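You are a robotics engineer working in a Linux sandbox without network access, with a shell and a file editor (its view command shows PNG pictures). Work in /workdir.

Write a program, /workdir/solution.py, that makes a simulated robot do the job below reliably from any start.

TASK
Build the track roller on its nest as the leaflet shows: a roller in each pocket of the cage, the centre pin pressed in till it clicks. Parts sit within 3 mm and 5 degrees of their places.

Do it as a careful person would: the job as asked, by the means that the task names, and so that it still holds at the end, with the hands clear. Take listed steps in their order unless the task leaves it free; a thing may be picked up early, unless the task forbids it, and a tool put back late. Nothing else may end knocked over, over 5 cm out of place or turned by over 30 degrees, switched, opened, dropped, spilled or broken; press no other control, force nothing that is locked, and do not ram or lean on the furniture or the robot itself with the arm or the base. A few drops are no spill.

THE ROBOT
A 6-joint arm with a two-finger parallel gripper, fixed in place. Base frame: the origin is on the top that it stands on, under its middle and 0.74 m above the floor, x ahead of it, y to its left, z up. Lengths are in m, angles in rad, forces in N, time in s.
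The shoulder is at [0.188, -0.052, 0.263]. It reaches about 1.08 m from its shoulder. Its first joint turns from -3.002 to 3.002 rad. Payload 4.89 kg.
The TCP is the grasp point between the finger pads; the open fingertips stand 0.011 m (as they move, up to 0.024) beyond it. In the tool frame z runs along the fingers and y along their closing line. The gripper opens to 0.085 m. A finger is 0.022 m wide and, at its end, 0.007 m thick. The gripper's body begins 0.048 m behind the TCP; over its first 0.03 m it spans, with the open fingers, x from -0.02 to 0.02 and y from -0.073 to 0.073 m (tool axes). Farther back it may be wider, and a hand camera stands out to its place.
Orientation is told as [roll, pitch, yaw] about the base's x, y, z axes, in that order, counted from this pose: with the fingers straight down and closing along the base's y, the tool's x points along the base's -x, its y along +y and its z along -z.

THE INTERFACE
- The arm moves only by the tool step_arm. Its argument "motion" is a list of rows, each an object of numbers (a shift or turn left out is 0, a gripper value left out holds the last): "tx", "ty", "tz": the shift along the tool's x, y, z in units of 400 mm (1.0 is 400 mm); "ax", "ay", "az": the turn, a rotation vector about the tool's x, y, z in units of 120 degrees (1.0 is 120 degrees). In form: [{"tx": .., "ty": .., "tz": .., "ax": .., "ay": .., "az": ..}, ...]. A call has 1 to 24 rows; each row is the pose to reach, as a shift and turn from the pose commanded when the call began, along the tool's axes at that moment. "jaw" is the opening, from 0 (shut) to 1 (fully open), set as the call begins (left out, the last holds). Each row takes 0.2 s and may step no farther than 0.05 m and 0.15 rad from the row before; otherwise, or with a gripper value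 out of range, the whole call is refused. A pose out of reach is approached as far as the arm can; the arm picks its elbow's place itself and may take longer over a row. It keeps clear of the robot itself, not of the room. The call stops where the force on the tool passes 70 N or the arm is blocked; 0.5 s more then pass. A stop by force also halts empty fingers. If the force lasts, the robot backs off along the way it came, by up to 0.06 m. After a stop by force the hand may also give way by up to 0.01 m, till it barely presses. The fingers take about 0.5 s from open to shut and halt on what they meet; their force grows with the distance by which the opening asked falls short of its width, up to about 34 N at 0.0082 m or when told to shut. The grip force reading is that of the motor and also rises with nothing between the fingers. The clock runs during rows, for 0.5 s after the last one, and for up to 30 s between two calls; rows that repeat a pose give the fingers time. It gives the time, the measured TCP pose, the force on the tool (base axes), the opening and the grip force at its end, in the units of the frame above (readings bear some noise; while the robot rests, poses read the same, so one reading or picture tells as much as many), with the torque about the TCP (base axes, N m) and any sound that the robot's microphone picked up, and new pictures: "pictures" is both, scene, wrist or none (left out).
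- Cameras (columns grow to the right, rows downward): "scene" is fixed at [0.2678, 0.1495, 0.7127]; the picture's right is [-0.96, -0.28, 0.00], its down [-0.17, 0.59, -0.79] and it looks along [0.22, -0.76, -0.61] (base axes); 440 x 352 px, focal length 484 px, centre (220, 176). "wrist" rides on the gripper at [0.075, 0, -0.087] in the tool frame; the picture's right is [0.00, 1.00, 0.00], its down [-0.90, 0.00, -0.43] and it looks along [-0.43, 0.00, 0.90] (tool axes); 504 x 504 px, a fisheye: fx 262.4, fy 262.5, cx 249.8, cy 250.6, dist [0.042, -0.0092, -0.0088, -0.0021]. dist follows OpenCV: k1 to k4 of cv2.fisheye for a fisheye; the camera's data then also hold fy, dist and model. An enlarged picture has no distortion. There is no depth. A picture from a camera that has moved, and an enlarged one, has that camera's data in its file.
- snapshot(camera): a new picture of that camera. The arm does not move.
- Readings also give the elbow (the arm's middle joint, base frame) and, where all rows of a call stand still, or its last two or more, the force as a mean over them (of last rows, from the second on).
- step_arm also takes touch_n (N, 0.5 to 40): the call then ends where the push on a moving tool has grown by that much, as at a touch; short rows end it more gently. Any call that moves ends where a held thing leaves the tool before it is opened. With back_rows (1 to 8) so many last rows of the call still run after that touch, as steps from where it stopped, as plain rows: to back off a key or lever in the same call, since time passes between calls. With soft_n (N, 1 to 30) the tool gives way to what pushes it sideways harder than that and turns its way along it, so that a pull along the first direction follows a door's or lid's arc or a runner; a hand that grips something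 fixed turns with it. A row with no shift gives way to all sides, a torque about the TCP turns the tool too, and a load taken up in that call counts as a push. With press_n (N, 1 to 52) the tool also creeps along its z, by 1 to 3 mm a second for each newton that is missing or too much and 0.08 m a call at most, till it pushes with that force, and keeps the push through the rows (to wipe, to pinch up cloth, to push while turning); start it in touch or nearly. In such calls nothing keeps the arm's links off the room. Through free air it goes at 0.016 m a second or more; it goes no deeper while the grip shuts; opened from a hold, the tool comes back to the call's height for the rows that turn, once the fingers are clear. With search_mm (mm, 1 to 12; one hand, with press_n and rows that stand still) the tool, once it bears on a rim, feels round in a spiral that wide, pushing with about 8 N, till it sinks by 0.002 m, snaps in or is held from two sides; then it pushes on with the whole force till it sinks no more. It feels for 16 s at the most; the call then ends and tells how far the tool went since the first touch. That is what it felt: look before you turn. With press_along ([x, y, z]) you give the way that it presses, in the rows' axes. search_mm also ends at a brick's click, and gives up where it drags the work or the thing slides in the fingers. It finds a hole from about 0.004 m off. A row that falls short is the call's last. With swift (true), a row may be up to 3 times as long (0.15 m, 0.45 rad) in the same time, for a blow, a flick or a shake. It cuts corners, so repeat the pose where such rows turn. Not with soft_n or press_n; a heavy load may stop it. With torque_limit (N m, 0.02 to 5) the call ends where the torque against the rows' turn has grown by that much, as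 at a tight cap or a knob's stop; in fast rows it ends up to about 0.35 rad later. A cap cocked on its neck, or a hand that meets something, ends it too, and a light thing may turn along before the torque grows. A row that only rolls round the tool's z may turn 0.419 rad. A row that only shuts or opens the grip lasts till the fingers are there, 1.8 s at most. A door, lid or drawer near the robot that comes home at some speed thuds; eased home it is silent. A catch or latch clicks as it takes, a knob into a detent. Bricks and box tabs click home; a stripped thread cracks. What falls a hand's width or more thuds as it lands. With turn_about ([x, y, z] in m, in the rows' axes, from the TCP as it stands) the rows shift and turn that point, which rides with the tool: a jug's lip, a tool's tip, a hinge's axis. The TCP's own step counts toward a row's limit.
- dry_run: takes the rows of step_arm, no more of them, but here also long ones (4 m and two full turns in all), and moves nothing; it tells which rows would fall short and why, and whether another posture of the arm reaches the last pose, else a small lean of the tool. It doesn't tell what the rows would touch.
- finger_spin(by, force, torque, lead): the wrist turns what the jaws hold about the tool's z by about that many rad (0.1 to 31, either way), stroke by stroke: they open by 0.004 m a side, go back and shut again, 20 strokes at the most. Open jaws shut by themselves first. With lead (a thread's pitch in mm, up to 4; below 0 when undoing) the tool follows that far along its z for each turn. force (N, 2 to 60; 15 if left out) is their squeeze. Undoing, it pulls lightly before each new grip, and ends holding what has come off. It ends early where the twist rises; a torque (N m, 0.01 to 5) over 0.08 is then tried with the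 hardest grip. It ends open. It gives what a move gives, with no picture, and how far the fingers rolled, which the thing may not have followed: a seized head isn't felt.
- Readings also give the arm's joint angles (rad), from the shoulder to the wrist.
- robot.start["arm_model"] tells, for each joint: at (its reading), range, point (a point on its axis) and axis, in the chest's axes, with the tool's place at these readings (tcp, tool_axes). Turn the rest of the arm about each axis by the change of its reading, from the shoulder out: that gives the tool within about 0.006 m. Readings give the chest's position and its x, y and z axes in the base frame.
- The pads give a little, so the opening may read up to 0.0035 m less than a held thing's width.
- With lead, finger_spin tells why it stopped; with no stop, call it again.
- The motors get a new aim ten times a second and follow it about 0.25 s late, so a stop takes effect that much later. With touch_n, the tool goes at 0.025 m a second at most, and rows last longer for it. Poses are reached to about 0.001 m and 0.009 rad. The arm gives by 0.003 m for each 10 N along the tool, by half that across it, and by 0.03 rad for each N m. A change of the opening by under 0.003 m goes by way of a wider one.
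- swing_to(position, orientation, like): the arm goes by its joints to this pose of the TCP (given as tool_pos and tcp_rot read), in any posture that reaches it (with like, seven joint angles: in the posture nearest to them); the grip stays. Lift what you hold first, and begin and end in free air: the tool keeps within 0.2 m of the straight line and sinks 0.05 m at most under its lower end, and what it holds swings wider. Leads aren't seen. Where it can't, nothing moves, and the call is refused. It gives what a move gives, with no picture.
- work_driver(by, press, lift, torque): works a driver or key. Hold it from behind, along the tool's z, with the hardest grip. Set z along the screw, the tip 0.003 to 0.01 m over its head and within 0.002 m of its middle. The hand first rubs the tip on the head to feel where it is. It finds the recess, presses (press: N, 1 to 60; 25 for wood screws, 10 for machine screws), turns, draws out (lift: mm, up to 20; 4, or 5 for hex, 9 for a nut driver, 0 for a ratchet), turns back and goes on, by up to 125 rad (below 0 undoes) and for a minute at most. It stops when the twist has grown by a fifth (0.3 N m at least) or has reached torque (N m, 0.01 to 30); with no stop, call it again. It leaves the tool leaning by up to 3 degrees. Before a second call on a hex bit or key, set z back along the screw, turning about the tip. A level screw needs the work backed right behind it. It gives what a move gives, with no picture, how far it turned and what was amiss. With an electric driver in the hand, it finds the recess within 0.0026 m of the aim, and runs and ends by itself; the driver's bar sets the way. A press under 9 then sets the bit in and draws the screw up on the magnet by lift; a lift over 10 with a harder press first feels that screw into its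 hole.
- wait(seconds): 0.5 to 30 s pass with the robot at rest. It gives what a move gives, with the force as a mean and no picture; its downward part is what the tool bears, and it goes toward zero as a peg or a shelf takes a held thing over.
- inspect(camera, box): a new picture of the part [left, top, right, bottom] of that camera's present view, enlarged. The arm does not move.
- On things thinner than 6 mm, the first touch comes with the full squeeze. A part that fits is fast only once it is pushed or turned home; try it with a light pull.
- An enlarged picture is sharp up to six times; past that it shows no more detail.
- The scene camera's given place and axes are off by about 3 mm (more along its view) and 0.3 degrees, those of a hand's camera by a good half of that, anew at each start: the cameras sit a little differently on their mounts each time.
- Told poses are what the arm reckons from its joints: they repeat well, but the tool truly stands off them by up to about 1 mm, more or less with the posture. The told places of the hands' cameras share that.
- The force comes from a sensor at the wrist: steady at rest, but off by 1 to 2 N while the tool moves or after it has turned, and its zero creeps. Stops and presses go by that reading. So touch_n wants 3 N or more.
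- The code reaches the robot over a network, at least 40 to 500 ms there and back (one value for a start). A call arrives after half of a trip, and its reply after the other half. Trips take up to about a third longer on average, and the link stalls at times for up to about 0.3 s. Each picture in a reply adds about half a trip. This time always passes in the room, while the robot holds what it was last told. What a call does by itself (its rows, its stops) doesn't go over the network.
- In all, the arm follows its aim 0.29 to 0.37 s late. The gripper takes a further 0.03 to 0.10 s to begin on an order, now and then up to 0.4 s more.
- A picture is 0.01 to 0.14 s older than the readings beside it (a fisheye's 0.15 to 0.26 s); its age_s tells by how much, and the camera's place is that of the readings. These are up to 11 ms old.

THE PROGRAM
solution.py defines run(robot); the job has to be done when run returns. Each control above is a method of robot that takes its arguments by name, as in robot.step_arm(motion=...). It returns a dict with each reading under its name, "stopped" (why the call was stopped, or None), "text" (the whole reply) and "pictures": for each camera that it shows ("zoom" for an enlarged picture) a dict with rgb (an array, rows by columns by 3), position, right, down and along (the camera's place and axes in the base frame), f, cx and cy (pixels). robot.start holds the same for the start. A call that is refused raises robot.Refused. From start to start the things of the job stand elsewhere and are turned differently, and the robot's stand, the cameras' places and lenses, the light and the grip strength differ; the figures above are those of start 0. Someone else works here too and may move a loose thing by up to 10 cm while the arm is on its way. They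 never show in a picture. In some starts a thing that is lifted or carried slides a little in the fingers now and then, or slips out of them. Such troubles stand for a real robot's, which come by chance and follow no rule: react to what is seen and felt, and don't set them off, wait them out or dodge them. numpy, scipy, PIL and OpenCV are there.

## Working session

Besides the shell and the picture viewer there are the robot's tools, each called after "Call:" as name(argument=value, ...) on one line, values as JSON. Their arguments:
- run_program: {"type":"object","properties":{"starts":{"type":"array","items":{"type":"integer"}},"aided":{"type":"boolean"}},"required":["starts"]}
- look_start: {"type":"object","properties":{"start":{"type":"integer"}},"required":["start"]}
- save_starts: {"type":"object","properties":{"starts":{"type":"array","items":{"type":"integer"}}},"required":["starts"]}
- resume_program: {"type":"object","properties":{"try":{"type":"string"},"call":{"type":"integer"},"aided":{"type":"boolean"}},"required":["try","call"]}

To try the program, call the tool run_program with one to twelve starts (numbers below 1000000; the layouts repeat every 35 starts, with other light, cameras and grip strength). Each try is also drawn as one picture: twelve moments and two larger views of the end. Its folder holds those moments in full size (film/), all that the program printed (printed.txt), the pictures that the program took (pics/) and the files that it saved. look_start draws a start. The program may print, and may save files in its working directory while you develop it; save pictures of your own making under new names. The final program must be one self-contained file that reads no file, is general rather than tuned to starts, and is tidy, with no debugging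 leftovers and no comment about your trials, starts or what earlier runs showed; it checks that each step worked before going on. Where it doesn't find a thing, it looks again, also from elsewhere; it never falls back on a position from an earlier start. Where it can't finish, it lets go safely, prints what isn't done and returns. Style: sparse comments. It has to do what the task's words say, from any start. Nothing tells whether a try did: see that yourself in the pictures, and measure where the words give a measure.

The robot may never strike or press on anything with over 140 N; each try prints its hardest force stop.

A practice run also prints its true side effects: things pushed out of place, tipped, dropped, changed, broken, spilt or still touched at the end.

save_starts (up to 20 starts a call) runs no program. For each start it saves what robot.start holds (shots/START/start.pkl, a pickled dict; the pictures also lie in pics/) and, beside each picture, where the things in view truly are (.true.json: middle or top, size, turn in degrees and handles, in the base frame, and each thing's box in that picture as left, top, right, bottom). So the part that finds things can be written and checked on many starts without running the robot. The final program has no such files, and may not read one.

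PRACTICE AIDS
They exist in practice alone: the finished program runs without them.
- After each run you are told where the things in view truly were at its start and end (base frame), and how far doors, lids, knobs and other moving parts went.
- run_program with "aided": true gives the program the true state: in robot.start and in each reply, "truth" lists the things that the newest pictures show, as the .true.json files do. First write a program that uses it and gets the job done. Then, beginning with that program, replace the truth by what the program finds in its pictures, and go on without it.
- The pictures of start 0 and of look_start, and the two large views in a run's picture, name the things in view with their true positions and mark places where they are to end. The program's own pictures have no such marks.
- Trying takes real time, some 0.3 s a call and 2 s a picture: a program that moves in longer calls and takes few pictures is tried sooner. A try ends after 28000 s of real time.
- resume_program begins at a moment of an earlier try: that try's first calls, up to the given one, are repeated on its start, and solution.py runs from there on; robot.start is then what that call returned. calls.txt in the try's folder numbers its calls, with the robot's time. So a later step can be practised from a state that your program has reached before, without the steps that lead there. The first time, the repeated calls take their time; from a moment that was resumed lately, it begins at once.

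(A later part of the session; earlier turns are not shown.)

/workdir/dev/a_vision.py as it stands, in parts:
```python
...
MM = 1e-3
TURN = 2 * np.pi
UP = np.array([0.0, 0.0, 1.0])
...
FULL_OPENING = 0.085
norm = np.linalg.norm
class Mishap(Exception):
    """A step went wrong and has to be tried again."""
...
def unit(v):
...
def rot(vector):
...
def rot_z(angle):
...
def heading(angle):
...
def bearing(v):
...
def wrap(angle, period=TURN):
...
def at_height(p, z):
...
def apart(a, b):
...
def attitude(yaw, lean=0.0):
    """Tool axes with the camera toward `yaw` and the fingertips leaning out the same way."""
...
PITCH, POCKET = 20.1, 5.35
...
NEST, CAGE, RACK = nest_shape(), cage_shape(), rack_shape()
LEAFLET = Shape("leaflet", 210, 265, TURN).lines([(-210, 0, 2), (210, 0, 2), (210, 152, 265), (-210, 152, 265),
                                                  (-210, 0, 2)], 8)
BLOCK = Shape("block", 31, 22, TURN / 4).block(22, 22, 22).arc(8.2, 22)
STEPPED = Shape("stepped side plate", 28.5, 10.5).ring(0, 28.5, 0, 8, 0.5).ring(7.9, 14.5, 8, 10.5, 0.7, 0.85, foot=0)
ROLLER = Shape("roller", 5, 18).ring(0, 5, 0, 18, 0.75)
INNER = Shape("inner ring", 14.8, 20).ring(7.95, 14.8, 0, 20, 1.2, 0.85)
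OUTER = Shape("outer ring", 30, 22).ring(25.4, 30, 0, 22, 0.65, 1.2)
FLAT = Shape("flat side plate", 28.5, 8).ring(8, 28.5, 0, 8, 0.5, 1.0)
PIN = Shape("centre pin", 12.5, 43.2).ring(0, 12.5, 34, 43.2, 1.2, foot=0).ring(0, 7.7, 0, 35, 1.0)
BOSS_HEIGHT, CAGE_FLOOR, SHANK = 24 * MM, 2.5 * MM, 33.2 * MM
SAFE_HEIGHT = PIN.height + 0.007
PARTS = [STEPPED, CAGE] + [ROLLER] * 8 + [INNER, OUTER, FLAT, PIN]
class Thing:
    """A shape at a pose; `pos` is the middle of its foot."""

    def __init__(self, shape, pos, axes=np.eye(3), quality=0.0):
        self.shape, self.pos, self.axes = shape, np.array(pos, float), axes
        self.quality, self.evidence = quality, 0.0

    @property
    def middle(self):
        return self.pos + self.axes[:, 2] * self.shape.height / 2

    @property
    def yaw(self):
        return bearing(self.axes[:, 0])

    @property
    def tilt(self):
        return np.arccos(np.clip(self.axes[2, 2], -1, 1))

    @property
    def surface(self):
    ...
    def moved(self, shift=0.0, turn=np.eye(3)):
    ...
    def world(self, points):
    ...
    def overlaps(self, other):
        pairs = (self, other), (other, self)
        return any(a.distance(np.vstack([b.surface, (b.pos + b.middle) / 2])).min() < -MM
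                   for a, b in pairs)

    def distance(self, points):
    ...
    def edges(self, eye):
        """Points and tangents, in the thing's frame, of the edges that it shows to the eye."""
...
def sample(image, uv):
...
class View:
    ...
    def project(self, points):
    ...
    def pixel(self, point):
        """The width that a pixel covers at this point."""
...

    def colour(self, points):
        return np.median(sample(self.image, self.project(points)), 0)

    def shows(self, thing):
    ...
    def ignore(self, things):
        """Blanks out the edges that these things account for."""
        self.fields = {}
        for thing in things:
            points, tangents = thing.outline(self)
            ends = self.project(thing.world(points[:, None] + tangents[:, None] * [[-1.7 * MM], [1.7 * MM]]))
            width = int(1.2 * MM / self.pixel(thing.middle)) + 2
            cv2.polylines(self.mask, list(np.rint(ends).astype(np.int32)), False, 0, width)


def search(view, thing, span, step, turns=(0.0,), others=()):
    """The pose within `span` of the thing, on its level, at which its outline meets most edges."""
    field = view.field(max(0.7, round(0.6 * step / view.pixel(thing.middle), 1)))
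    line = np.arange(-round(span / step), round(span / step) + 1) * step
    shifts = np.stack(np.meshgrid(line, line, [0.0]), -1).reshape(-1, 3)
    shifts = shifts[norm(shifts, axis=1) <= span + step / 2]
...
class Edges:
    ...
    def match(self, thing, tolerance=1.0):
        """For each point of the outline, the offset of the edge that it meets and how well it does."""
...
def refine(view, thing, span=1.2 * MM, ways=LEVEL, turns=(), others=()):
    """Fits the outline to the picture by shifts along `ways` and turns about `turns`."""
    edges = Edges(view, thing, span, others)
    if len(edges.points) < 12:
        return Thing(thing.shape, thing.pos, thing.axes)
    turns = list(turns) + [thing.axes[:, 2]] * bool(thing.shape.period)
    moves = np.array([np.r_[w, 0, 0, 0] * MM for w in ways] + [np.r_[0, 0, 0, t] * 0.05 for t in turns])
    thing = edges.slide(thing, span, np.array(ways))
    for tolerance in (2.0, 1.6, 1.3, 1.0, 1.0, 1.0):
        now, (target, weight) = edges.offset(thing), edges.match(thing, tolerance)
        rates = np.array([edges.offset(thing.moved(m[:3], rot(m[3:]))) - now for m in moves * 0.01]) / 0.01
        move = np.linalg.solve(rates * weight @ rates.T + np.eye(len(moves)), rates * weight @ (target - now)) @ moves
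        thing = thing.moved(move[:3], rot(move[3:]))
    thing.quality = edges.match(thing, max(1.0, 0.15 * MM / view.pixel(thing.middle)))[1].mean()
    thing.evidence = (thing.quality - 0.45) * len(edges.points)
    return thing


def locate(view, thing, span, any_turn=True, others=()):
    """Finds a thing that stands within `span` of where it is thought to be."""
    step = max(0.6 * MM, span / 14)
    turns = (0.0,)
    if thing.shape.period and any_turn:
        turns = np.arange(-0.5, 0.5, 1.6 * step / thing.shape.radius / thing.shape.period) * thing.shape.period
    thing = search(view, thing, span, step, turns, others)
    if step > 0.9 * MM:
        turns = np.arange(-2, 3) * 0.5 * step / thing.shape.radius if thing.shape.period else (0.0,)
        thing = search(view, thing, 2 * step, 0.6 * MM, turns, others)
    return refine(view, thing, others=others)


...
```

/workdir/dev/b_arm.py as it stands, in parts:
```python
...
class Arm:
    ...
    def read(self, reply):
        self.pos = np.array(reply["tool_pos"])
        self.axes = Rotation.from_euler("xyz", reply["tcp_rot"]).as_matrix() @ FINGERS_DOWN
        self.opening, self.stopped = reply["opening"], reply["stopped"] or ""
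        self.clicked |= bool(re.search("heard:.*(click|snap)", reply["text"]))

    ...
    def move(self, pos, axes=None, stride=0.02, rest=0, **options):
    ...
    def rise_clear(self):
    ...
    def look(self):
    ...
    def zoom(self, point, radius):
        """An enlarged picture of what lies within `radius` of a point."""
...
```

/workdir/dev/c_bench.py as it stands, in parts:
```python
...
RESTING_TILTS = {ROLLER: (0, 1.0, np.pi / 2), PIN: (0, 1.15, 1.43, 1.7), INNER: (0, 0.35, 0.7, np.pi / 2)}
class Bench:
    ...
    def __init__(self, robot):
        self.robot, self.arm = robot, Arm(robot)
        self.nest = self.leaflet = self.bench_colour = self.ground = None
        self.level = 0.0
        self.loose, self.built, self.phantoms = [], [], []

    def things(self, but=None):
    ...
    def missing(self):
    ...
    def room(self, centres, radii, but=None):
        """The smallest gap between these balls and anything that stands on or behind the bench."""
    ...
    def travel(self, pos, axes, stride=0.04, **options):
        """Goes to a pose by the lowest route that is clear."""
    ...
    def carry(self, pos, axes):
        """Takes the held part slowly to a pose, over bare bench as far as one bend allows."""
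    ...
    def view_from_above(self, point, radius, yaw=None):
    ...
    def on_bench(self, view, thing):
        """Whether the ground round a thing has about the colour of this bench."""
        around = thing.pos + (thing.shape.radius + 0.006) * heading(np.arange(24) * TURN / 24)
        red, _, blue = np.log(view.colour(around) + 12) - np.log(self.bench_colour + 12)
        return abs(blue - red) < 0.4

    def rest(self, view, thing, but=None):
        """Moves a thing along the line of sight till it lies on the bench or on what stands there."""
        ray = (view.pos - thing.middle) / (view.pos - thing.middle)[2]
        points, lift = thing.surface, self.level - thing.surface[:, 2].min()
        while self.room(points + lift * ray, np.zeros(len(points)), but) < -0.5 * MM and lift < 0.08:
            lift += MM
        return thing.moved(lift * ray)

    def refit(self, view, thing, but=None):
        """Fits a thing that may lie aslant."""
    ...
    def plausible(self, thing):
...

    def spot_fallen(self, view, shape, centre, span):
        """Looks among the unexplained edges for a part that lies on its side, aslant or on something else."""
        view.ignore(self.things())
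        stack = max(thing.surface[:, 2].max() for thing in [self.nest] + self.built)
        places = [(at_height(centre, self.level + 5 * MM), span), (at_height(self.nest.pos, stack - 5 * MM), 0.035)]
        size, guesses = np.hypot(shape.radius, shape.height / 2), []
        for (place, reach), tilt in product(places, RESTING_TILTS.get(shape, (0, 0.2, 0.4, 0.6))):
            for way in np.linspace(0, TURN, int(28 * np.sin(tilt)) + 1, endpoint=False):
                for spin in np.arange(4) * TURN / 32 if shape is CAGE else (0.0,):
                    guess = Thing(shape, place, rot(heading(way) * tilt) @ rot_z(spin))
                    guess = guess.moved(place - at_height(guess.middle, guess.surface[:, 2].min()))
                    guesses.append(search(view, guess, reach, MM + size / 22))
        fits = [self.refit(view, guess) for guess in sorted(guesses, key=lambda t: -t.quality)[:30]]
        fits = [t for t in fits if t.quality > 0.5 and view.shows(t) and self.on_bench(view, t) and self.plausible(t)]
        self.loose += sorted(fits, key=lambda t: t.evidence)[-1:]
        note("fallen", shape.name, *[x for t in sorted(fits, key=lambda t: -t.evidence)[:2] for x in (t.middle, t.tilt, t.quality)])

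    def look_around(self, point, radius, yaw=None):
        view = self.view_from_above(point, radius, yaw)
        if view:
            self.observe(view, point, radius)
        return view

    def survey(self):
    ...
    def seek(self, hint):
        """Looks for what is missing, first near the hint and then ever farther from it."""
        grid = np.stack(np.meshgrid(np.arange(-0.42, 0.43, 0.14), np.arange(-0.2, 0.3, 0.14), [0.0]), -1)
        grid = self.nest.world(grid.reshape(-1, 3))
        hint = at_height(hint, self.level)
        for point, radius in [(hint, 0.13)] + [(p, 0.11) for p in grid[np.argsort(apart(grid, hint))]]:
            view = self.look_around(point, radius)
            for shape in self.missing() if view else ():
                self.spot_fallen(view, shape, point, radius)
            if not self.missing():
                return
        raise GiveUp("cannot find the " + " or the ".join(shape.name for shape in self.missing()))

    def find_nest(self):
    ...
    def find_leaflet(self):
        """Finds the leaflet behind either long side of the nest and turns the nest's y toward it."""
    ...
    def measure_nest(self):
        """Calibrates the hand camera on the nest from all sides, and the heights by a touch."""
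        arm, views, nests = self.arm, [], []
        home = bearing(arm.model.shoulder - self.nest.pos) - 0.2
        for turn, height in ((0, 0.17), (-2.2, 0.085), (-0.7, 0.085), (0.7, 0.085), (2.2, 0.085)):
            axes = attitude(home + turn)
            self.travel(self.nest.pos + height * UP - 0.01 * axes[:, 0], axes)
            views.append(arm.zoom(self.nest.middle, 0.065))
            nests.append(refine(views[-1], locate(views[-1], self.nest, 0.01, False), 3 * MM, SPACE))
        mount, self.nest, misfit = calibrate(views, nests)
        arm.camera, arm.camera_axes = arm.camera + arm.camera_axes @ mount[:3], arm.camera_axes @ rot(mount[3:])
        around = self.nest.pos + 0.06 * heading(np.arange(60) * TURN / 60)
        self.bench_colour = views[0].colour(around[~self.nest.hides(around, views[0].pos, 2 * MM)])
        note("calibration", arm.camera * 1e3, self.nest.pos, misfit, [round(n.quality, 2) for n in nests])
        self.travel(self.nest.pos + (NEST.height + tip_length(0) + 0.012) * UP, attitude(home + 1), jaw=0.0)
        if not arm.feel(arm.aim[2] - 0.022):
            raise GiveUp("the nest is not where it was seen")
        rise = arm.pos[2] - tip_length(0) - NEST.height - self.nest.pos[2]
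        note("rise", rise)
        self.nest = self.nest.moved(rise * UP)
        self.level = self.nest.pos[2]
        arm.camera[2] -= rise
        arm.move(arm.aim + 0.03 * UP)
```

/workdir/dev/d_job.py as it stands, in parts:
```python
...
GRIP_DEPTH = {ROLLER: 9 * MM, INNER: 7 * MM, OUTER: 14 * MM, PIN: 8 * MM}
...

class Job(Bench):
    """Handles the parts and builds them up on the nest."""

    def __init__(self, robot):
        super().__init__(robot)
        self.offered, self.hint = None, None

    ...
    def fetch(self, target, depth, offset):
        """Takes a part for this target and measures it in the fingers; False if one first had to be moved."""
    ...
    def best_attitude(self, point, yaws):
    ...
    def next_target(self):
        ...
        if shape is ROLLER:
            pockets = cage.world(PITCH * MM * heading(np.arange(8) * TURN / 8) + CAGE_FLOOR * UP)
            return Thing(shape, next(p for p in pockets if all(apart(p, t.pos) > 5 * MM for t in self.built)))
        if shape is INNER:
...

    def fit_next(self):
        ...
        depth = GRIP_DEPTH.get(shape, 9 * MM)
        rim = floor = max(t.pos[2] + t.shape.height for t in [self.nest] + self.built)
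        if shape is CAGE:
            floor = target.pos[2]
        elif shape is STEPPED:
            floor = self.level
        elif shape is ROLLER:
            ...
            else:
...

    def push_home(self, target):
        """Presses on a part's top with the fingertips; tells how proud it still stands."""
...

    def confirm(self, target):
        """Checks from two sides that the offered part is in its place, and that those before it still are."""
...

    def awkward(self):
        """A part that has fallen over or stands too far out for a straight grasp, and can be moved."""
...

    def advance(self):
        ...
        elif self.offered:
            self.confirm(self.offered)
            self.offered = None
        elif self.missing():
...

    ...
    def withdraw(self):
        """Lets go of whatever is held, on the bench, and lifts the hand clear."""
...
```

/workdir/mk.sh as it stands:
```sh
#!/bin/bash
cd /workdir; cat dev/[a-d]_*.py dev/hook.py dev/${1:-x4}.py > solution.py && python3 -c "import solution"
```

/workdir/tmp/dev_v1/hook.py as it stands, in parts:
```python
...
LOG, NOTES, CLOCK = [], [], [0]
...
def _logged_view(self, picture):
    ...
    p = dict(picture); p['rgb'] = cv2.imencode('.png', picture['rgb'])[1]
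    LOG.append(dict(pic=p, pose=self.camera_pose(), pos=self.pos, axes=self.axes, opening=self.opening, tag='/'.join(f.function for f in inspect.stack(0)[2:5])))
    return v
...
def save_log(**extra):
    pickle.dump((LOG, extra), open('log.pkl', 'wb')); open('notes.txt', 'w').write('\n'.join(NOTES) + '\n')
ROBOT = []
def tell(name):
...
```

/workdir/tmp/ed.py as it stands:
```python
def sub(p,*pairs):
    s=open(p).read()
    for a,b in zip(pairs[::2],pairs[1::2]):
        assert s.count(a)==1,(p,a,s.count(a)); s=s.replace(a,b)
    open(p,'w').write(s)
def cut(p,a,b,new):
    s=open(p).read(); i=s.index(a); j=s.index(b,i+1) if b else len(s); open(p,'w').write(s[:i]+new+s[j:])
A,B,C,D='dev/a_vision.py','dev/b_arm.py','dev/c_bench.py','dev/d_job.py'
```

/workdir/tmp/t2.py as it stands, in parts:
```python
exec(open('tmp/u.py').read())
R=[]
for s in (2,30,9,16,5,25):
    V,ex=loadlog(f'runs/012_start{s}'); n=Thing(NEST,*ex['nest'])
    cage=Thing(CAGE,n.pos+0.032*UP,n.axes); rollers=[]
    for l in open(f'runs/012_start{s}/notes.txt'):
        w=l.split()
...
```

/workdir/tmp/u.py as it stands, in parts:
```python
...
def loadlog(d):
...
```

```bash
cd /workdir && cp -r dev tmp/dev_v2 && cat > tmp/e.py <<'E'
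exec(open('tmp/ed.py').read())
sub(A,'''        pairs = (self, other), (other, self)
        return any(''','''        if self.shape is other.shape and norm(self.middle - other.middle) < self.shape.radius:
            return True
        pairs = (self, other), (other, self)
        return any(''',
'''            cv2.polylines(self.mask, list(np.rint(ends).astype(np.int32)), False, 0, width)
''','''            cv2.polylines(self.mask, list(np.rint(ends).astype(np.int32)), False, 0, width)

    def blank(self, points):
        """Blanks out all that lies between these points."""
        self.fields, ahead = {}, points[(points - self.pos) @ self.axes[:, 2] > 0.02]
        if len(ahead) > 2:
            cv2.fillConvexPoly(self.mask, cv2.convexHull(np.rint(self.project(ahead)).astype(np.int32)), 0)
''',
'''    def colour(self, points):
        return np.median(sample(self.image, self.project(points)), 0)
''','''    def warmth(self, points):
        """How much more red than blue the picture shows at these points."""
        return np.median(np.log(sample(self.image, self.project(points)) + 12) @ [1, 0, -1])
''',
'''def locate(view''','''def triangulate(views, thing, span, others=()):
    """Fits an upright thing in each view and puts it where the lines of sight to its top meet."""
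    for span in (span, MM):
        fits = [refine(view, thing, span, others=others) for view in views]
        weights = [np.eye(3) - np.outer(*[unit(fit.top - view.pos)] * 2) + 1e-3 * np.eye(3)
                   for view, fit in zip(views, fits)]
        top = np.linalg.solve(sum(weights), sum(w @ fit.top for w, fit in zip(weights, fits)))
        thing = fits[-1].moved(top - fits[-1].top)
    thing.quality = np.mean([fit.quality for fit in fits])
    return thing


def locate(view''',
'''    @property
    def yaw(self):''','''    @property
    def top(self):
        return self.pos + self.axes[:, 2] * self.shape.height

    @property
    def yaw(self):''')
sub(C,'self.bench_colour = self.ground','self.bench_warmth = self.ground',
'''        red, _, blue = np.log(view.colour(around) + 12) - np.log(self.bench_colour + 12)
        return abs(blue - red) < 0.4
''','''        return abs(view.warmth(around) - self.bench_warmth) < 0.4
''','self.bench_colour = views[0].colour(','self.bench_warmth = views[0].warmth(',
'''        while self.room(points + lift * ray, np.zeros(len(points)), but) < -0.5 * MM and lift < 0.08:
''','''        near = [t for t in self.things(but) if apart(t.pos, thing.pos) < t.shape.radius + 0.1]
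        while lift < 0.08 and any(t.distance(points + lift * ray).min() < -0.5 * MM for t in near):
''')
cut(C,'    def spot_fallen','    def look_around','''    def spot_fallen(self, view, shape, centre, span):
        """Fits, best first, of a part that lies on its side, aslant or on something else to unexplained edges."""
        view.ignore(self.things())
        view.blank(self.leaflet.surface)
        places = [(at_height(centre, self.level + 5 * MM), span)]
        if apart(centre, self.nest.pos) < span + 0.035:
            stack = max(thing.top[2] for thing in [self.nest] + self.built)
            places.append((at_height(self.nest.pos, stack - 5 * MM), 0.035))
        size, guesses = np.hypot(shape.radius, shape.height / 2), []
        for (place, reach), tilt in product(places, RESTING_TILTS.get(shape, (0, 0.2, 0.4, 0.6))):
            for way in np.linspace(0, TURN, int(28 * np.sin(tilt)) + 1, endpoint=False):
                for spin in np.arange(4) * TURN / 32 if shape is CAGE else (0.0,):
                    guess = Thing(shape, place, rot(heading(way) * tilt) @ rot_z(spin))
                    guess = guess.moved(place - at_height(guess.middle, guess.surface[:, 2].min()))
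                    guesses.append(search(view, guess, reach, MM + size / 22))
        fits = [self.refit(view, guess) for guess in sorted(guesses, key=lambda t: -t.quality)[:30]]
        fits = [t for t in fits if t.quality > 0.45 and view.shows(t) and self.on_bench(view, t) and self.plausible(t)]
        note("fallen", shape.name, span, *[x for t in sorted(fits, key=lambda t: -t.evidence)[:2] for x in (t.middle, t.tilt, t.quality)])
        return sorted(fits, key=lambda t: -t.evidence)

''')
sub(C,'''                self.spot_fallen(view, shape, point, radius)
''','''                for guess in self.spot_fallen(view, shape, point, radius)[:1]:
                    close = self.view_from_above(guess.middle, shape.radius + 0.045) or view
                    self.loose += [t for t in self.spot_fallen(close, shape, guess.middle, 0.015) if t.quality > 0.55][:1]
''')
cut(D,'    def confirm','    def awkward','''    def seated_rollers(self, view):
        """The cage as it sits now and the rollers in its pockets: steel tops, where an empty pocket shows brass."""
        cage = refine(view, self.built[1], 2 * MM, others=self.built[2:])
        cage = cage if cage.quality > 0.5 else self.built[1]
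        rollers = [refine(view, Thing(ROLLER, pocket)) for pocket in pockets(cage)]
        face = 2.5 * MM * heading(np.arange(12) * TURN / 12)
        note("rollers", np.array([t.quality - 0.25 * view.warmth(t.top + face) for t in rollers]), cage.quality, (cage.pos - self.built[1].pos) * 1e3, wrap(cage.yaw - self.nest.yaw, CAGE.period))
        return [cage] + [t for t in rollers if t.quality - 0.25 * view.warmth(t.top + face) > 0.57]

    def confirm(self, target, axes):
        """Looks from aside and from above whether the offered part is in its place."""
        arm, shape, below = self.arm, target.shape, [self.nest] + self.built
        centre = at_height(self.nest.pos, target.top[2])
        self.travel(target.top + 0.06 * UP, axes)
        side = arm.zoom(centre, 0.04)
        top = self.view_from_above(centre, 0.04) or side
        fits = [triangulate([side, top], target.moved(proud * MM * UP), 2 * MM, below) for proud in (0, 4, 8, 12)]
        part = max(fits, key=lambda fit: fit.quality - 3 * abs(fit.pos[2] - target.pos[2]))
        note("confirm", shape.name, (part.pos - target.pos) * 1e3, part.quality, wrap(part.yaw - target.yaw))
        if part.quality < 0.5 or apart(part.pos, target.pos) > 2.5 * MM or part.pos[2] < target.pos[2] - 3 * MM:
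            return False
        if part.pos[2] > target.pos[2] + 1.5 * MM or shape is PIN and not arm.clicked:
            if self.push_home(target) > 1.5 * MM:
                if shape is PIN:
                    raise Mishap("the centre pin does not go home")
                return False
        count = len(self.built)
        self.built.append(Thing(shape, at_height(part.pos, target.pos[2]), part.axes))
        if shape is ROLLER:
            self.built[1:] = self.seated_rollers(top)
        return len(self.built) > count

''')
sub(D,'''            self.confirm(self.offered)
''','''            near = apart(self.arm.aim, self.nest.pos) < 0.03
            if not (near and self.confirm(self.offered, self.arm.aim_axes)):
                self.confirm(self.offered, self.best_attitude(self.offered.top, np.arange(7) * TURN / 7))
''',
'''            pockets = cage.world(PITCH * MM * heading(np.arange(8) * TURN / 8) + CAGE_FLOOR * UP)
            return Thing(shape, next(p for p in pockets if''','''            return Thing(shape, next(p for p in pockets(cage) if''',
'''class Job(Bench):''','''def pockets(cage):
    return cage.world(PITCH * MM * heading(np.arange(8) * TURN / 8) + CAGE_FLOOR * UP)


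class Job(Bench):''',
'max(t.pos[2] + t.shape.height for t in [self.nest] + self.built)','max(t.top[2] for t in [self.nest] + self.built)',
'elif shape is STEPPED:\n            floor','elif shape in (STEPPED, OUTER):\n            floor')
E
python3 tmp/e.py && cat > dev/x6.py <<'E'
def run(robot):
    b = Job(robot); t0 = time.time(); ROBOT.append(robot); arm = b.arm
    rng = np.random.default_rng(int(abs(robot.start['tool_pos'][0]) * 1e4))
    out = []
    try:
        b.nest = b.find_nest(); b.find_leaflet(); b.measure_nest(); b.survey()
        for shape in [ROLLER, PIN, ROLLER, [INNER, CAGE, OUTER, FLAT, STEPPED][rng.integers(5)]]:
            dropped, steps = False, 0
            while steps < 10:
                steps += 1
                try:
                    if arm.held or b.missing() or b.awkward(): b.advance()
                    elif dropped: break
                    elif b.fetch(Thing(shape, b.nest.pos + 0.02 * heading(rng.uniform(0, 6))), GRIP_DEPTH.get(shape, 9 * MM), 0):
                        spots, gaps = b.spots(0.02); spots = spots[(gaps > 0.015) & (apart(spots, arm.pos) < 0.15) & (apart(spots, arm.model.shoulder) < 0.8)]
                        spot = spots[rng.integers(len(spots))]
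                        axes = attitude(bearing(arm.aim_axes[:, 0]), rng.uniform(0.1, 0.35))
                        b.carry(spot - axes @ arm.held.pos + (SAFE_HEIGHT + 0.01) * UP, axes)
                        arm.held = None; dropped = True; note('DROP', shape.name, arm.pos)
                        arm.move(arm.aim + 0.05 * unit(at_height(b.nest.pos - arm.aim, 0)), jaw=float((arm.opening + 0.004) / FULL_OPENING))
                        b.hint = arm.pos; arm.rise_clear()
                except Mishap as m:
                    note('MISHAP', m)
                    if 'slipped' in str(m): b.hint = arm.pos; arm.rise_clear()
            out.append((shape.name, steps))
    except Exception as e:
        note(traceback.format_exc()); print('FAIL', repr(e))
    try: b.withdraw(); b.arm.look()
    except Exception as e: print(repr(e))
    print(out, round(time.time() - t0), round(time.process_time()), [n.split(' ', 3)[0] + ' ' + n.split(' ', 3)[3] for n in NOTES if 'MISHAP' in n][:8])
    save_log(nest=(b.nest.pos, b.nest.axes), leaflet=(b.leaflet.pos, b.leaflet.axes))
E
python3 - <<'E'
exec(open('/workdir/tmp/ed.py').read())
sub('/workdir/dev/hook.py',"opening=self.opening, tag=","opening=self.opening, map=[[(t.shape.name, t.pos, t.axes) for t in l] for l in (JOB[0].built, JOB[0].loose)] if JOB else None, tag=",
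"ROBOT = []","""ROBOT, JOB = [], []
_init = Job.__init__
def _logged_init(self, robot):
    _init(self, robot); JOB.append(self)
Job.__init__ = _logged_init""")
E
cat >> tmp/u.py <<'E'
def note(*a): print(*[np.round(x,3) if isinstance(x,(float,np.ndarray)) else x for x in a])
ALL={s.name:s for s in PARTS+[RACK,BLOCK]}
def bench(ex,v=None):
    b=Job.__new__(Job); b.nest=Thing(NEST,*ex['nest']); b.leaflet=Thing(LEAFLET,*ex['leaflet']); b.level=b.nest.pos[2]
    b.loose,b.built,b.phantoms=[],[],[]; b.on_bench=lambda *a:True
    if v is not None and v.l.get('map'): b.built,b.loose=([Thing(ALL[n],p,a,.7) for n,p,a in l] for l in v.l['map'])
    return b
E
cat > tmp/t3.py <<'E'
exec(open('tmp/u.py').read())
Z={STEPPED:.024,CAGE:.032,INNER:.0345,OUTER:.032,FLAT:.0545,PIN:.0625-SHANK}
for s in (2,30,9,16,5,25):
    V,ex=loadlog(f'runs/012_start{s}'); n=Thing(NEST,*ex['nest']); built=[]; print(s)
    for l in open(f'runs/012_start{s}/notes.txt'):
        w=l.split()
        if len(w)>2 and w[2]=='confirm':
            k=int(w[1][1:]); sh=ALL[l[l.index('confirm')+8:l.index(' [')]]
            if sh is ROLLER:
                if len(built)>=10 or (s==5 and k==92): continue
                t=Thing(ROLLER,pockets(built[1])[len(built)-2])
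            else: t=Thing(sh,n.pos+Z[sh]*UP,n.axes)
            fits=[triangulate(V[k-1:k+1],t.moved(p*MM*UP),2*MM,[n]+built) for p in (0,4,8,12)]
            p=max(fits,key=lambda f:f.quality-3*abs(f.pos[2]-t.pos[2]))
            print(sh.name[:8],'%.1f %.1f %.2f |'%(apart(p.pos,t.pos)*1e3,(p.pos-t.pos)[2]*1e3,p.quality),end=' ')
            if p.quality>.5: built.append(Thing(sh,at_height(p.pos,t.pos[2]),p.axes))
    print()
E
python3 tmp/t3.py; ./mk.sh x6
```

```text
2
stepped  0.2 0.1 0.68 | roller c 0.6 0.3 0.65 | roller 0.4 0.2 0.81 | roller 0.1 -0.2 0.78 | roller 0.5 0.4 0.82 | roller 0.1 0.0 0.80 | roller 0.5 0.3 0.77 | roller 0.2 0.9 0.76 | roller 0.3 0.3 0.79 | roller 0.4 0.0 0.77 | inner ri 0.5 0.1 0.79 | outer ri 1.7 3.6 0.17 | outer ri 0.4 -0.5 0.71 | 
30
stepped  0.2 -0.2 0.71 | roller c 0.4 -0.3 0.72 | roller 0.4 -0.5 0.85 | roller 0.4 1.1 0.82 | roller 0.1 0.7 0.85 | roller 0.2 0.1 0.83 | roller 0.5 -0.5 0.82 | roller 0.4 1.0 0.77 | roller 0.5 0.4 0.81 | roller 0.4 0.0 0.85 | inner ri 0.4 0.8 0.82 | outer ri 0.9 0.9 0.60 | 
9
stepped  0.3 0.2 0.83 | roller c 0.8 0.6 0.75 | roller 0.5 0.3 0.88 | roller 0.6 0.2 0.85 | roller 0.8 0.8 0.83 | roller 0.6 0.6 0.84 | roller 0.5 -0.0 0.88 | roller 0.6 0.1 0.84 | roller 0.5 0.7 0.89 | roller 0.0 -0.1 0.83 | inner ri 1.6 0.4 0.88 | outer ri 1.4 0.9 0.57 | 
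16
stepped  0.4 -0.2 0.78 | roller c 2.4 1.4 0.14 | roller c 0.3 0.1 0.73 | roller 0.2 -0.2 0.87 | roller 0.4 -0.2 0.84 | roller 0.5 -0.4 0.83 | roller 0.9 -0.0 0.86 | roller 0.5 -0.6 0.83 | roller 1.0 -0.2 0.87 | roller 1.5 -0.1 0.85 | roller 1.3 -0.5 0.85 | inner ri 0.8 0.4 0.80 | outer ri 1.2 -0.4 0.81 | flat sid 1.0 -0.4 0.70 | centre p 1.8 12.0 0.74 | 
5
stepped  0.3 0.3 0.73 | roller c 0.7 -0.0 0.69 | roller 0.4 0.6 0.75 | roller 1.3 1.2 0.75 | roller 1.4 0.4 0.78 | roller 0.7 0.1 0.84 | roller 0.4 0.5 0.83 | roller 0.4 0.4 0.82 | roller 0.6 0.7 0.79 | roller 0.3 0.4 0.78 | inner ri 0.9 0.4 0.82 | outer ri 1.3 1.2 0.48 | flat sid 1.5 0.7 0.69 | centre p 1.0 11.7 0.77 | 
25
stepped  0.2 0.2 0.75 | roller c 0.2 0.7 0.77 | roller 0.1 0.5 0.83 | roller 0.4 0.3 0.85 | roller 0.3 -0.1 0.86 | roller 0.5 -0.0 0.85 | roller 0.5 0.2 0.85 | roller 0.2 0.6 0.87 | roller 0.1 -0.1 0.81 | roller 0.3 -0.5 0.85 | inner ri 0.3 0.4 0.87 | outer ri 1.2 -0.4 0.80 | flat sid 0.3 0.6 0.72 | centre p 1.1 11.3 0.78 | 
```

```bash
cd /workdir && python3 - <<'E'
exec(open('/workdir/tmp/ed.py').read())
cut(A,'def triangulate','def locate','''def triangulate(views, thing, span, others=()):
    """Fits an upright thing in each view and puts it where the lines of sight to its top meet."""
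    fits = [refine(view, thing, span, others=others) for view in views]
    weights = [1.001 * np.eye(3) - np.outer(*[unit(fit.top - view.pos)] * 2) for view, fit in zip(views, fits)]
    top = np.linalg.solve(sum(weights), sum(weight @ fit.top for weight, fit in zip(weights, fits)))
    thing = fits[-1].moved(top - fits[-1].top)
    thing.quality = np.mean([fit.quality for fit in fits])
    return thing


''')
sub(A,"    thing.quality = edges.match(thing, max(1.0, 0.15 * MM / view.pixel(thing.middle)))[1].mean()",
"""    slack = 0.13 * MM + 0.004 * min(thing.shape.radius, 0.03)
    thing.quality = edges.match(thing, max(1.0, slack / view.pixel(thing.middle)))[1].mean()""")
E
python3 tmp/t3.py | sed 's/roller [0-9. -]*| //g'; ./mk.sh x6
```

```text
2
stepped  0.2 0.1 0.74 | roller c 0.6 0.2 0.71 | inner ri 0.5 0.1 0.79 | outer ri 1.8 4.9 0.21 | outer ri 0.4 -0.5 0.75 | 
30
stepped  0.2 -0.1 0.78 | roller c 0.3 -0.3 0.79 | inner ri 0.4 0.8 0.86 | outer ri 1.0 0.6 0.79 | 
9
stepped  0.3 0.2 0.86 | roller c 0.8 0.6 0.81 | inner ri 1.6 0.4 0.85 | outer ri 1.4 0.8 0.85 | 
16
stepped  0.4 -0.2 0.81 | roller c 1.6 4.2 0.17 | roller c 0.3 0.0 0.78 | inner ri 0.8 0.4 0.82 | outer ri 1.2 -0.3 0.77 | flat sid 1.1 -0.5 0.76 | centre p 1.8 12.1 0.64 | 
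5
stepped  0.3 0.3 0.78 | roller c 0.7 -0.0 0.75 | inner ri 0.9 0.4 0.86 | outer ri 1.4 1.0 0.80 | flat sid 1.5 0.7 0.72 | centre p 1.0 11.7 0.79 | 
25
stepped  0.2 0.2 0.80 | roller c 0.2 0.7 0.81 | inner ri 0.3 0.4 0.86 | outer ri 1.2 -0.4 0.85 | flat sid 0.2 0.5 0.71 | centre p 1.1 11.4 0.69 | 
```

Call:
run_program(starts=[1,3,6,7,8,10], aided=true)

```text
start 1: the program ran to its end; ended at 456 s after 148 calls; force stops 0; side effects: none; picture: runs/013_start1/film.png
truly, at the start (base frame, m): stepped side plate middle [0.64, -0.309, 0.005], turned -54.0 degrees; roller cage middle [0.522, -0.506, 0.005], turned -21.0 degrees; inner ring middle [0.603, -0.584, 0.01], turned 160.0 degrees; outer ring middle [0.728, -0.593, 0.011], turned 132.0 degrees; flat side plate middle [0.648, -0.488, 0.004], turned -84.0 degrees; bearing roller middle [0.46, -0.224, 0.009], turned -178.0 degrees; bearing roller middle [0.532, -0.315, 0.009], turned -179.0 degrees; bearing roller middle [0.299, -0.3, 0.009], turned -80.0 degrees; bearing roller middle [0.483, -0.468, 0.009], turned 134.0 degrees; bearing roller middle [0.428, -0.524, 0.009], turned -46.0 degrees; bearing roller middle [0.478, -0.142, 0.009], turned -142.0 degrees; bearing roller middle [0.438, -0.409, 0.009], turned -173.0 degrees; bearing roller middle [0.489, -0.4, 0.009], turned -121.0 degrees; centre pin middle [0.354, -0.364, 0.022], turned -64.0 degrees; spacer sleeve middle [0.262, -0.118, 0.006], turned -45.0 degrees; belt pulley middle [0.316, -0.08, 0.007], turned -45.0 degrees
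truly, at the end (base frame, m): stepped side plate middle [0.64, -0.309, 0.005], turned -54.0 degrees; roller cage middle [0.522, -0.506, 0.005], turned -21.0 degrees; inner ring middle [0.603, -0.584, 0.01], turned 160.0 degrees; outer ring middle [0.62, -0.557, 0.021], turned 134.0 degrees; flat side plate middle [0.648, -0.488, 0.004], turned -84.0 degrees; bearing roller middle [0.46, -0.224, 0.009], turned -178.0 degrees; bearing roller middle [0.516, -0.193, 0.005], turned -122.0 degrees; bearing roller middle [0.299, -0.3, 0.009], turned -80.0 degrees; bearing roller middle [0.483, -0.468, 0.009], turned 134.0 degrees; bearing roller middle [0.428, -0.524, 0.009], turned -46.0 degrees; bearing roller middle [0.478, -0.142, 0.009], turned -142.0 degrees; bearing roller middle [0.438, -0.409, 0.009], turned -173.0 degrees; centre pin middle [0.355, -0.342, 0.022], turned -57.0 degrees; end cap middle [0.362, 0.058, 0.007], turned -45.0 degrees; nylon roller middle [0.321, -0.007, 0.01], turned -45.0 degrees; belt pulley middle [0.316, -0.08, 0.007], turned -45.0 degrees
FAIL GiveUp('cannot find the outer ring')
[('roller', 2), ('centre pin', 3), ('roller', 2)] 600 192 []

start 3: the program ran to its end; ended at 301 s after 128 calls; force stops 0; side effects: none; picture: runs/013_start3/film.png
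truly, at the start (base frame, m): stepped side plate middle [0.685, -0.572, 0.005], turned -145.0 degrees; roller cage middle [0.831, -0.366, 0.005], turned -62.0 degrees; inner ring middle [0.516, -0.34, 0.01], turned 96.0 degrees; outer ring middle [0.927, -0.474, 0.011], turned 55.0 degrees; flat side plate middle [0.75, -0.425, 0.004], turned -2.0 degrees; bearing roller middle [0.625, -0.211, 0.009], turned 168.0 degrees; bearing roller middle [0.577, -0.429, 0.009], turned 96.0 degrees; bearing roller middle [0.591, -0.265, 0.009], turned -103.0 degrees; bearing roller middle [0.583, -0.469, 0.009], turned -167.0 degrees; bearing roller middle [0.415, -0.369, 0.009], turned 66.0 degrees; bearing roller middle [0.477, -0.405, 0.009], turned -65.0 degrees; bearing roller middle [0.561, -0.374, 0.009], turned 98.0 degrees; bearing roller middle [0.626, -0.106, 0.009], turned 45.0 degrees; centre pin middle [0.59, -0.079, 0.022], turned -133.0 degrees
truly, at the end (base frame, m): stepped side plate middle [0.685, -0.572, 0.005], turned -145.0 degrees; roller cage middle [0.831, -0.366, 0.005], turned -62.0 degrees; inner ring middle [0.516, -0.34, 0.01], turned 96.0 degrees; outer ring middle [0.772, -0.514, 0.011], turned 55.0 degrees; flat side plate middle [0.611, -0.392, 0.004], turned -4.0 degrees; bearing roller middle [0.625, -0.211, 0.009], turned 168.0 degrees; bearing roller middle [0.54, -0.43, 0.009], turned -2.0 degrees; bearing roller middle [0.74, -0.249, 0.009], turned 150.0 degrees; bearing roller middle [0.583, -0.469, 0.009], turned -167.0 degrees; bearing roller middle [0.415, -0.369, 0.009], turned 66.0 degrees; bearing roller middle [0.477, -0.405, 0.009], turned -65.0 degrees; bearing roller middle [0.561, -0.374, 0.009], turned 98.0 degrees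; bearing roller middle [0.626, -0.106, 0.009], turned 45.0 degrees; centre pin middle [0.57, -0.128, 0.022], turned -119.0 degrees; leaflet middle [0.814, -0.084, 0.133], turned -41.0 degrees
[('roller', 5), ('centre pin', 3), ('roller', 6), ('flat side plate', 3)] 334 37 ['225 the roller slipped out']

start 6: the program ran to its end; ended at 190 s after 105 calls; force stops 0; side effects: none; picture: runs/013_start6/film.png
truly, at the start (base frame, m): stepped side plate middle [0.626, -0.393, 0.005], turned 110.0 degrees; roller cage middle [0.689, -0.563, 0.005], turned -55.0 degrees; inner ring middle [0.629, -0.493, 0.01], turned -54.0 degrees; outer ring middle [0.835, -0.41, 0.011], turned -173.0 degrees; flat side plate middle [0.739, -0.287, 0.004], turned 179.0 degrees; bearing roller middle [0.614, -0.119, 0.009], turned -73.0 degrees; bearing roller middle [0.551, -0.365, 0.009], turned 150.0 degrees; bearing roller middle [0.431, -0.087, 0.009], turned 141.0 degrees; bearing roller middle [0.459, -0.107, 0.009], turned -66.0 degrees; bearing roller middle [0.535, -0.2, 0.009], turned 115.0 degrees; bearing roller middle [0.486, -0.317, 0.009], turned 164.0 degrees; bearing roller middle [0.382, -0.04, 0.009], turned -13.0 degrees; bearing roller middle [0.43, -0.366, 0.009], turned 61.0 degrees; centre pin middle [0.443, -0.028, 0.022], turned 142.0 degrees; nylon roller middle [0.321, 0.134, 0.01], turned -45.0 degrees; end cap middle [0.362, 0.199, 0.007], turned -45.0 degrees
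truly, at the end (base frame, m): stepped side plate middle [0.626, -0.393, 0.005], turned 110.0 degrees; roller cage middle [0.689, -0.563, 0.005], turned -55.0 degrees; inner ring middle [0.629, -0.493, 0.01], turned -54.0 degrees; outer ring middle [0.696, -0.364, 0.011], turned -175.0 degrees; flat side plate middle [0.739, -0.287, 0.004], turned 179.0 degrees; bearing roller middle [0.614, -0.119, 0.009], turned -73.0 degrees; bearing roller middle [0.567, -0.436, 0.009], turned 143.0 degrees; bearing roller middle [0.431, -0.087, 0.009], turned 141.0 degrees; bearing roller middle [0.459, -0.107, 0.009], turned -66.0 degrees; bearing roller middle [0.503, -0.286, 0.005], turned 43.0 degrees; bearing roller middle [0.486, -0.317, 0.009], turned 164.0 degrees; bearing roller middle [0.382, -0.04, 0.009], turned -13.0 degrees; bearing roller middle [0.43, -0.366, 0.009], turned 61.0 degrees; centre pin middle [0.483, -0.072, 0.022], turned 96.0 degrees; leaflet middle [0.752, -0.009, 0.133], turned -33.0 degrees
[('roller', 2), ('centre pin', 7), ('roller', 2), ('outer ring', 3)] 235 23 ['80 the grip missed the centre pin']

start 7: the program ran to its end; ended at 278 s after 118 calls; force stops 0; side effects: none; picture: runs/013_start7/film.png
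truly, at the start (base frame, m): stepped side plate middle [1.061, 0.074, 0.005], turned 172.0 degrees; roller cage middle [0.816, 0.082, 0.005], turned -167.0 degrees; inner ring middle [0.808, 0.206, 0.01], turned 124.0 degrees; outer ring middle [0.713, 0.238, 0.011], turned -83.0 degrees; flat side plate middle [0.713, -0.009, 0.004], turned -81.0 degrees; bearing roller middle [0.549, 0.141, 0.009], turned 176.0 degrees; bearing roller middle [0.723, 0.06, 0.009], turned 78.0 degrees; bearing roller middle [0.608, -0.001, 0.009], turned 95.0 degrees; bearing roller middle [0.41, 0.003, 0.009], turned -50.0 degrees; bearing roller middle [0.767, -0.012, 0.009], turned -175.0 degrees; bearing roller middle [0.823, 0.138, 0.009], turned -139.0 degrees; bearing roller middle [0.449, 0.169, 0.009], turned 105.0 degrees; bearing roller middle [0.59, 0.166, 0.009], turned -106.0 degrees; centre pin middle [0.65, 0.199, 0.022], turned -81.0 degrees; spacer sleeve middle [0.269, 0.102, 0.006], turned 0.0 degrees
truly, at the end (base frame, m): stepped side plate middle [0.926, 0.067, 0.005], turned 172.0 degrees; roller cage middle [0.816, 0.082, 0.005], turned -167.0 degrees; inner ring middle [0.808, 0.206, 0.01], turned 124.0 degrees; outer ring middle [0.821, 0.007, 0.011], turned -82.0 degrees; flat side plate middle [0.713, -0.009, 0.004], turned -81.0 degrees; bearing roller middle [0.549, 0.141, 0.009], turned 176.0 degrees; bearing roller middle [0.723, 0.06, 0.009], turned 78.0 degrees; bearing roller middle [0.532, 0.012, 0.009], turned 85.0 degrees; bearing roller middle [0.41, 0.003, 0.009], turned -50.0 degrees; bearing roller middle [0.767, -0.012, 0.009], turned -175.0 degrees; bearing roller middle [0.865, 0.157, 0.009], turned -65.0 degrees; bearing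 roller middle [0.449, 0.169, 0.009], turned 105.0 degrees; bearing roller middle [0.59, 0.166, 0.009], turned -106.0 degrees; centre pin middle [0.614, 0.129, 0.022], turned -94.0 degrees; leaflet middle [0.774, 0.385, 0.133], turned 1.0 degrees
[('roller', 5), ('centre pin', 3), ('roller', 4), ('outer ring', 4)] 332 36 []

start 8: the program ran to its end; ended at 165 s after 86 calls; force stops 0; side effects: none; picture: runs/013_start8/film.png
truly, at the start (base frame, m): stepped side plate middle [0.584, -0.372, 0.005], turned 108.0 degrees; roller cage middle [0.692, -0.584, 0.005], turned 172.0 degrees; inner ring middle [0.817, -0.557, 0.01], turned -124.0 degrees; outer ring middle [0.783, -0.496, 0.011], turned -45.0 degrees; flat side plate middle [0.7, -0.45, 0.004], turned -166.0 degrees; bearing roller middle [0.5, -0.315, 0.009], turned -29.0 degrees; bearing roller middle [0.473, -0.14, 0.009], turned 110.0 degrees; bearing roller middle [0.779, -0.419, 0.009], turned 3.0 degrees; bearing roller middle [0.704, -0.255, 0.009], turned -57.0 degrees; bearing roller middle [0.498, -0.393, 0.009], turned 120.0 degrees; bearing roller middle [0.683, -0.209, 0.009], turned -51.0 degrees; bearing roller middle [0.667, -0.152, 0.009], turned 174.0 degrees; bearing roller middle [0.587, -0.267, 0.009], turned 57.0 degrees; centre pin middle [0.758, -0.292, 0.022], turned 155.0 degrees; belt pulley middle [0.387, -0.009, 0.007], turned -45.0 degrees; spacer sleeve middle [0.333, -0.047, 0.006], turned -45.0 degrees
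truly, at the end (base frame, m): stepped side plate middle [0.584, -0.372, 0.005], turned 108.0 degrees; roller cage middle [0.692, -0.584, 0.005], turned 172.0 degrees; inner ring middle [0.624, -0.515, 0.01], turned -124.0 degrees; outer ring middle [0.783, -0.496, 0.011], turned -45.0 degrees; flat side plate middle [0.7, -0.45, 0.004], turned -166.0 degrees; bearing roller middle [0.5, -0.315, 0.009], turned -29.0 degrees; bearing roller middle [0.762, -0.37, 0.005], turned 77.0 degrees; bearing roller middle [0.704, -0.255, 0.009], turned -57.0 degrees; bearing roller middle [0.498, -0.393, 0.009], turned 120.0 degrees; bearing roller middle [0.72, -0.242, 0.009], turned -48.0 degrees; bearing roller middle [0.587, -0.267, 0.009], turned 57.0 degrees; centre pin middle [0.648, -0.211, 0.022], turned 150.0 degrees; leaflet middle [0.884, -0.136, 0.133], turned -57.0 degrees
FAIL GiveUp('there is no room to put down the roller')
[('roller', 5)] 204 25 ['95 the grip missed the roller']

start 10: the program ran to its end; ended at 501 s after 120 calls; force stops 0; side effects: none; picture: runs/013_start10/film.png
truly, at the start (base frame, m): stepped side plate middle [0.651, -0.608, 0.005], turned -108.0 degrees; roller cage middle [0.666, -0.325, 0.005], turned 65.0 degrees; inner ring middle [0.488, -0.48, 0.01], turned 37.0 degrees; outer ring middle [0.748, -0.505, 0.011], turned 87.0 degrees; flat side plate middle [0.583, -0.282, 0.004], turned -83.0 degrees; bearing roller middle [0.432, -0.468, 0.009], turned -160.0 degrees; bearing roller middle [0.462, -0.207, 0.009], turned -68.0 degrees; bearing roller middle [0.534, -0.355, 0.009], turned 64.0 degrees; bearing roller middle [0.314, -0.305, 0.009], turned 7.0 degrees; bearing roller middle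 [0.472, -0.555, 0.009], turned 143.0 degrees; bearing roller middle [0.367, -0.372, 0.009], turned -95.0 degrees; bearing roller middle [0.467, -0.265, 0.009], turned -45.0 degrees; bearing roller middle [0.68, -0.434, 0.009], turned -70.0 degrees; centre pin middle [0.526, -0.449, 0.022], turned -168.0 degrees; end cap middle [0.362, 0.058, 0.007], turned -45.0 degrees; leaflet middle [0.757, -0.189, 0.133], turned -49.0 degrees
truly, at the end (base frame, m): stepped side plate middle [0.651, -0.608, 0.005], turned -108.0 degrees; roller cage middle [0.666, -0.325, 0.005], turned 65.0 degrees; inner ring middle [0.488, -0.48, 0.01], turned 37.0 degrees; outer ring middle [0.748, -0.505, 0.011], turned 87.0 degrees; flat side plate middle [0.583, -0.282, 0.004], turned -83.0 degrees; bearing roller middle [0.432, -0.468, 0.009], turned -160.0 degrees; bearing roller middle [0.462, -0.207, 0.009], turned -68.0 degrees; bearing roller middle [0.534, -0.355, 0.009], turned 64.0 degrees; bearing roller middle [0.314, -0.305, 0.009], turned 7.0 degrees; bearing roller middle [0.472, -0.555, 0.009], turned 143.0 degrees; bearing roller middle [0.367, -0.372, 0.009], turned -95.0 degrees; bearing roller middle [0.467, -0.265, 0.009], turned -45.0 degrees; bearing roller middle [0.644, -0.434, 0.009], turned -81.0 degrees; centre pin middle [0.652, -0.523, 0.011], turned -176.0 degrees; end cap middle [0.362, 0.058, 0.007], turned -45.0 degrees; nylon roller middle [0.321, -0.007, 0.01], turned -45.0 degrees
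FAIL GiveUp('cannot find the centre pin')
[('roller', 2)] 648 252 []
```

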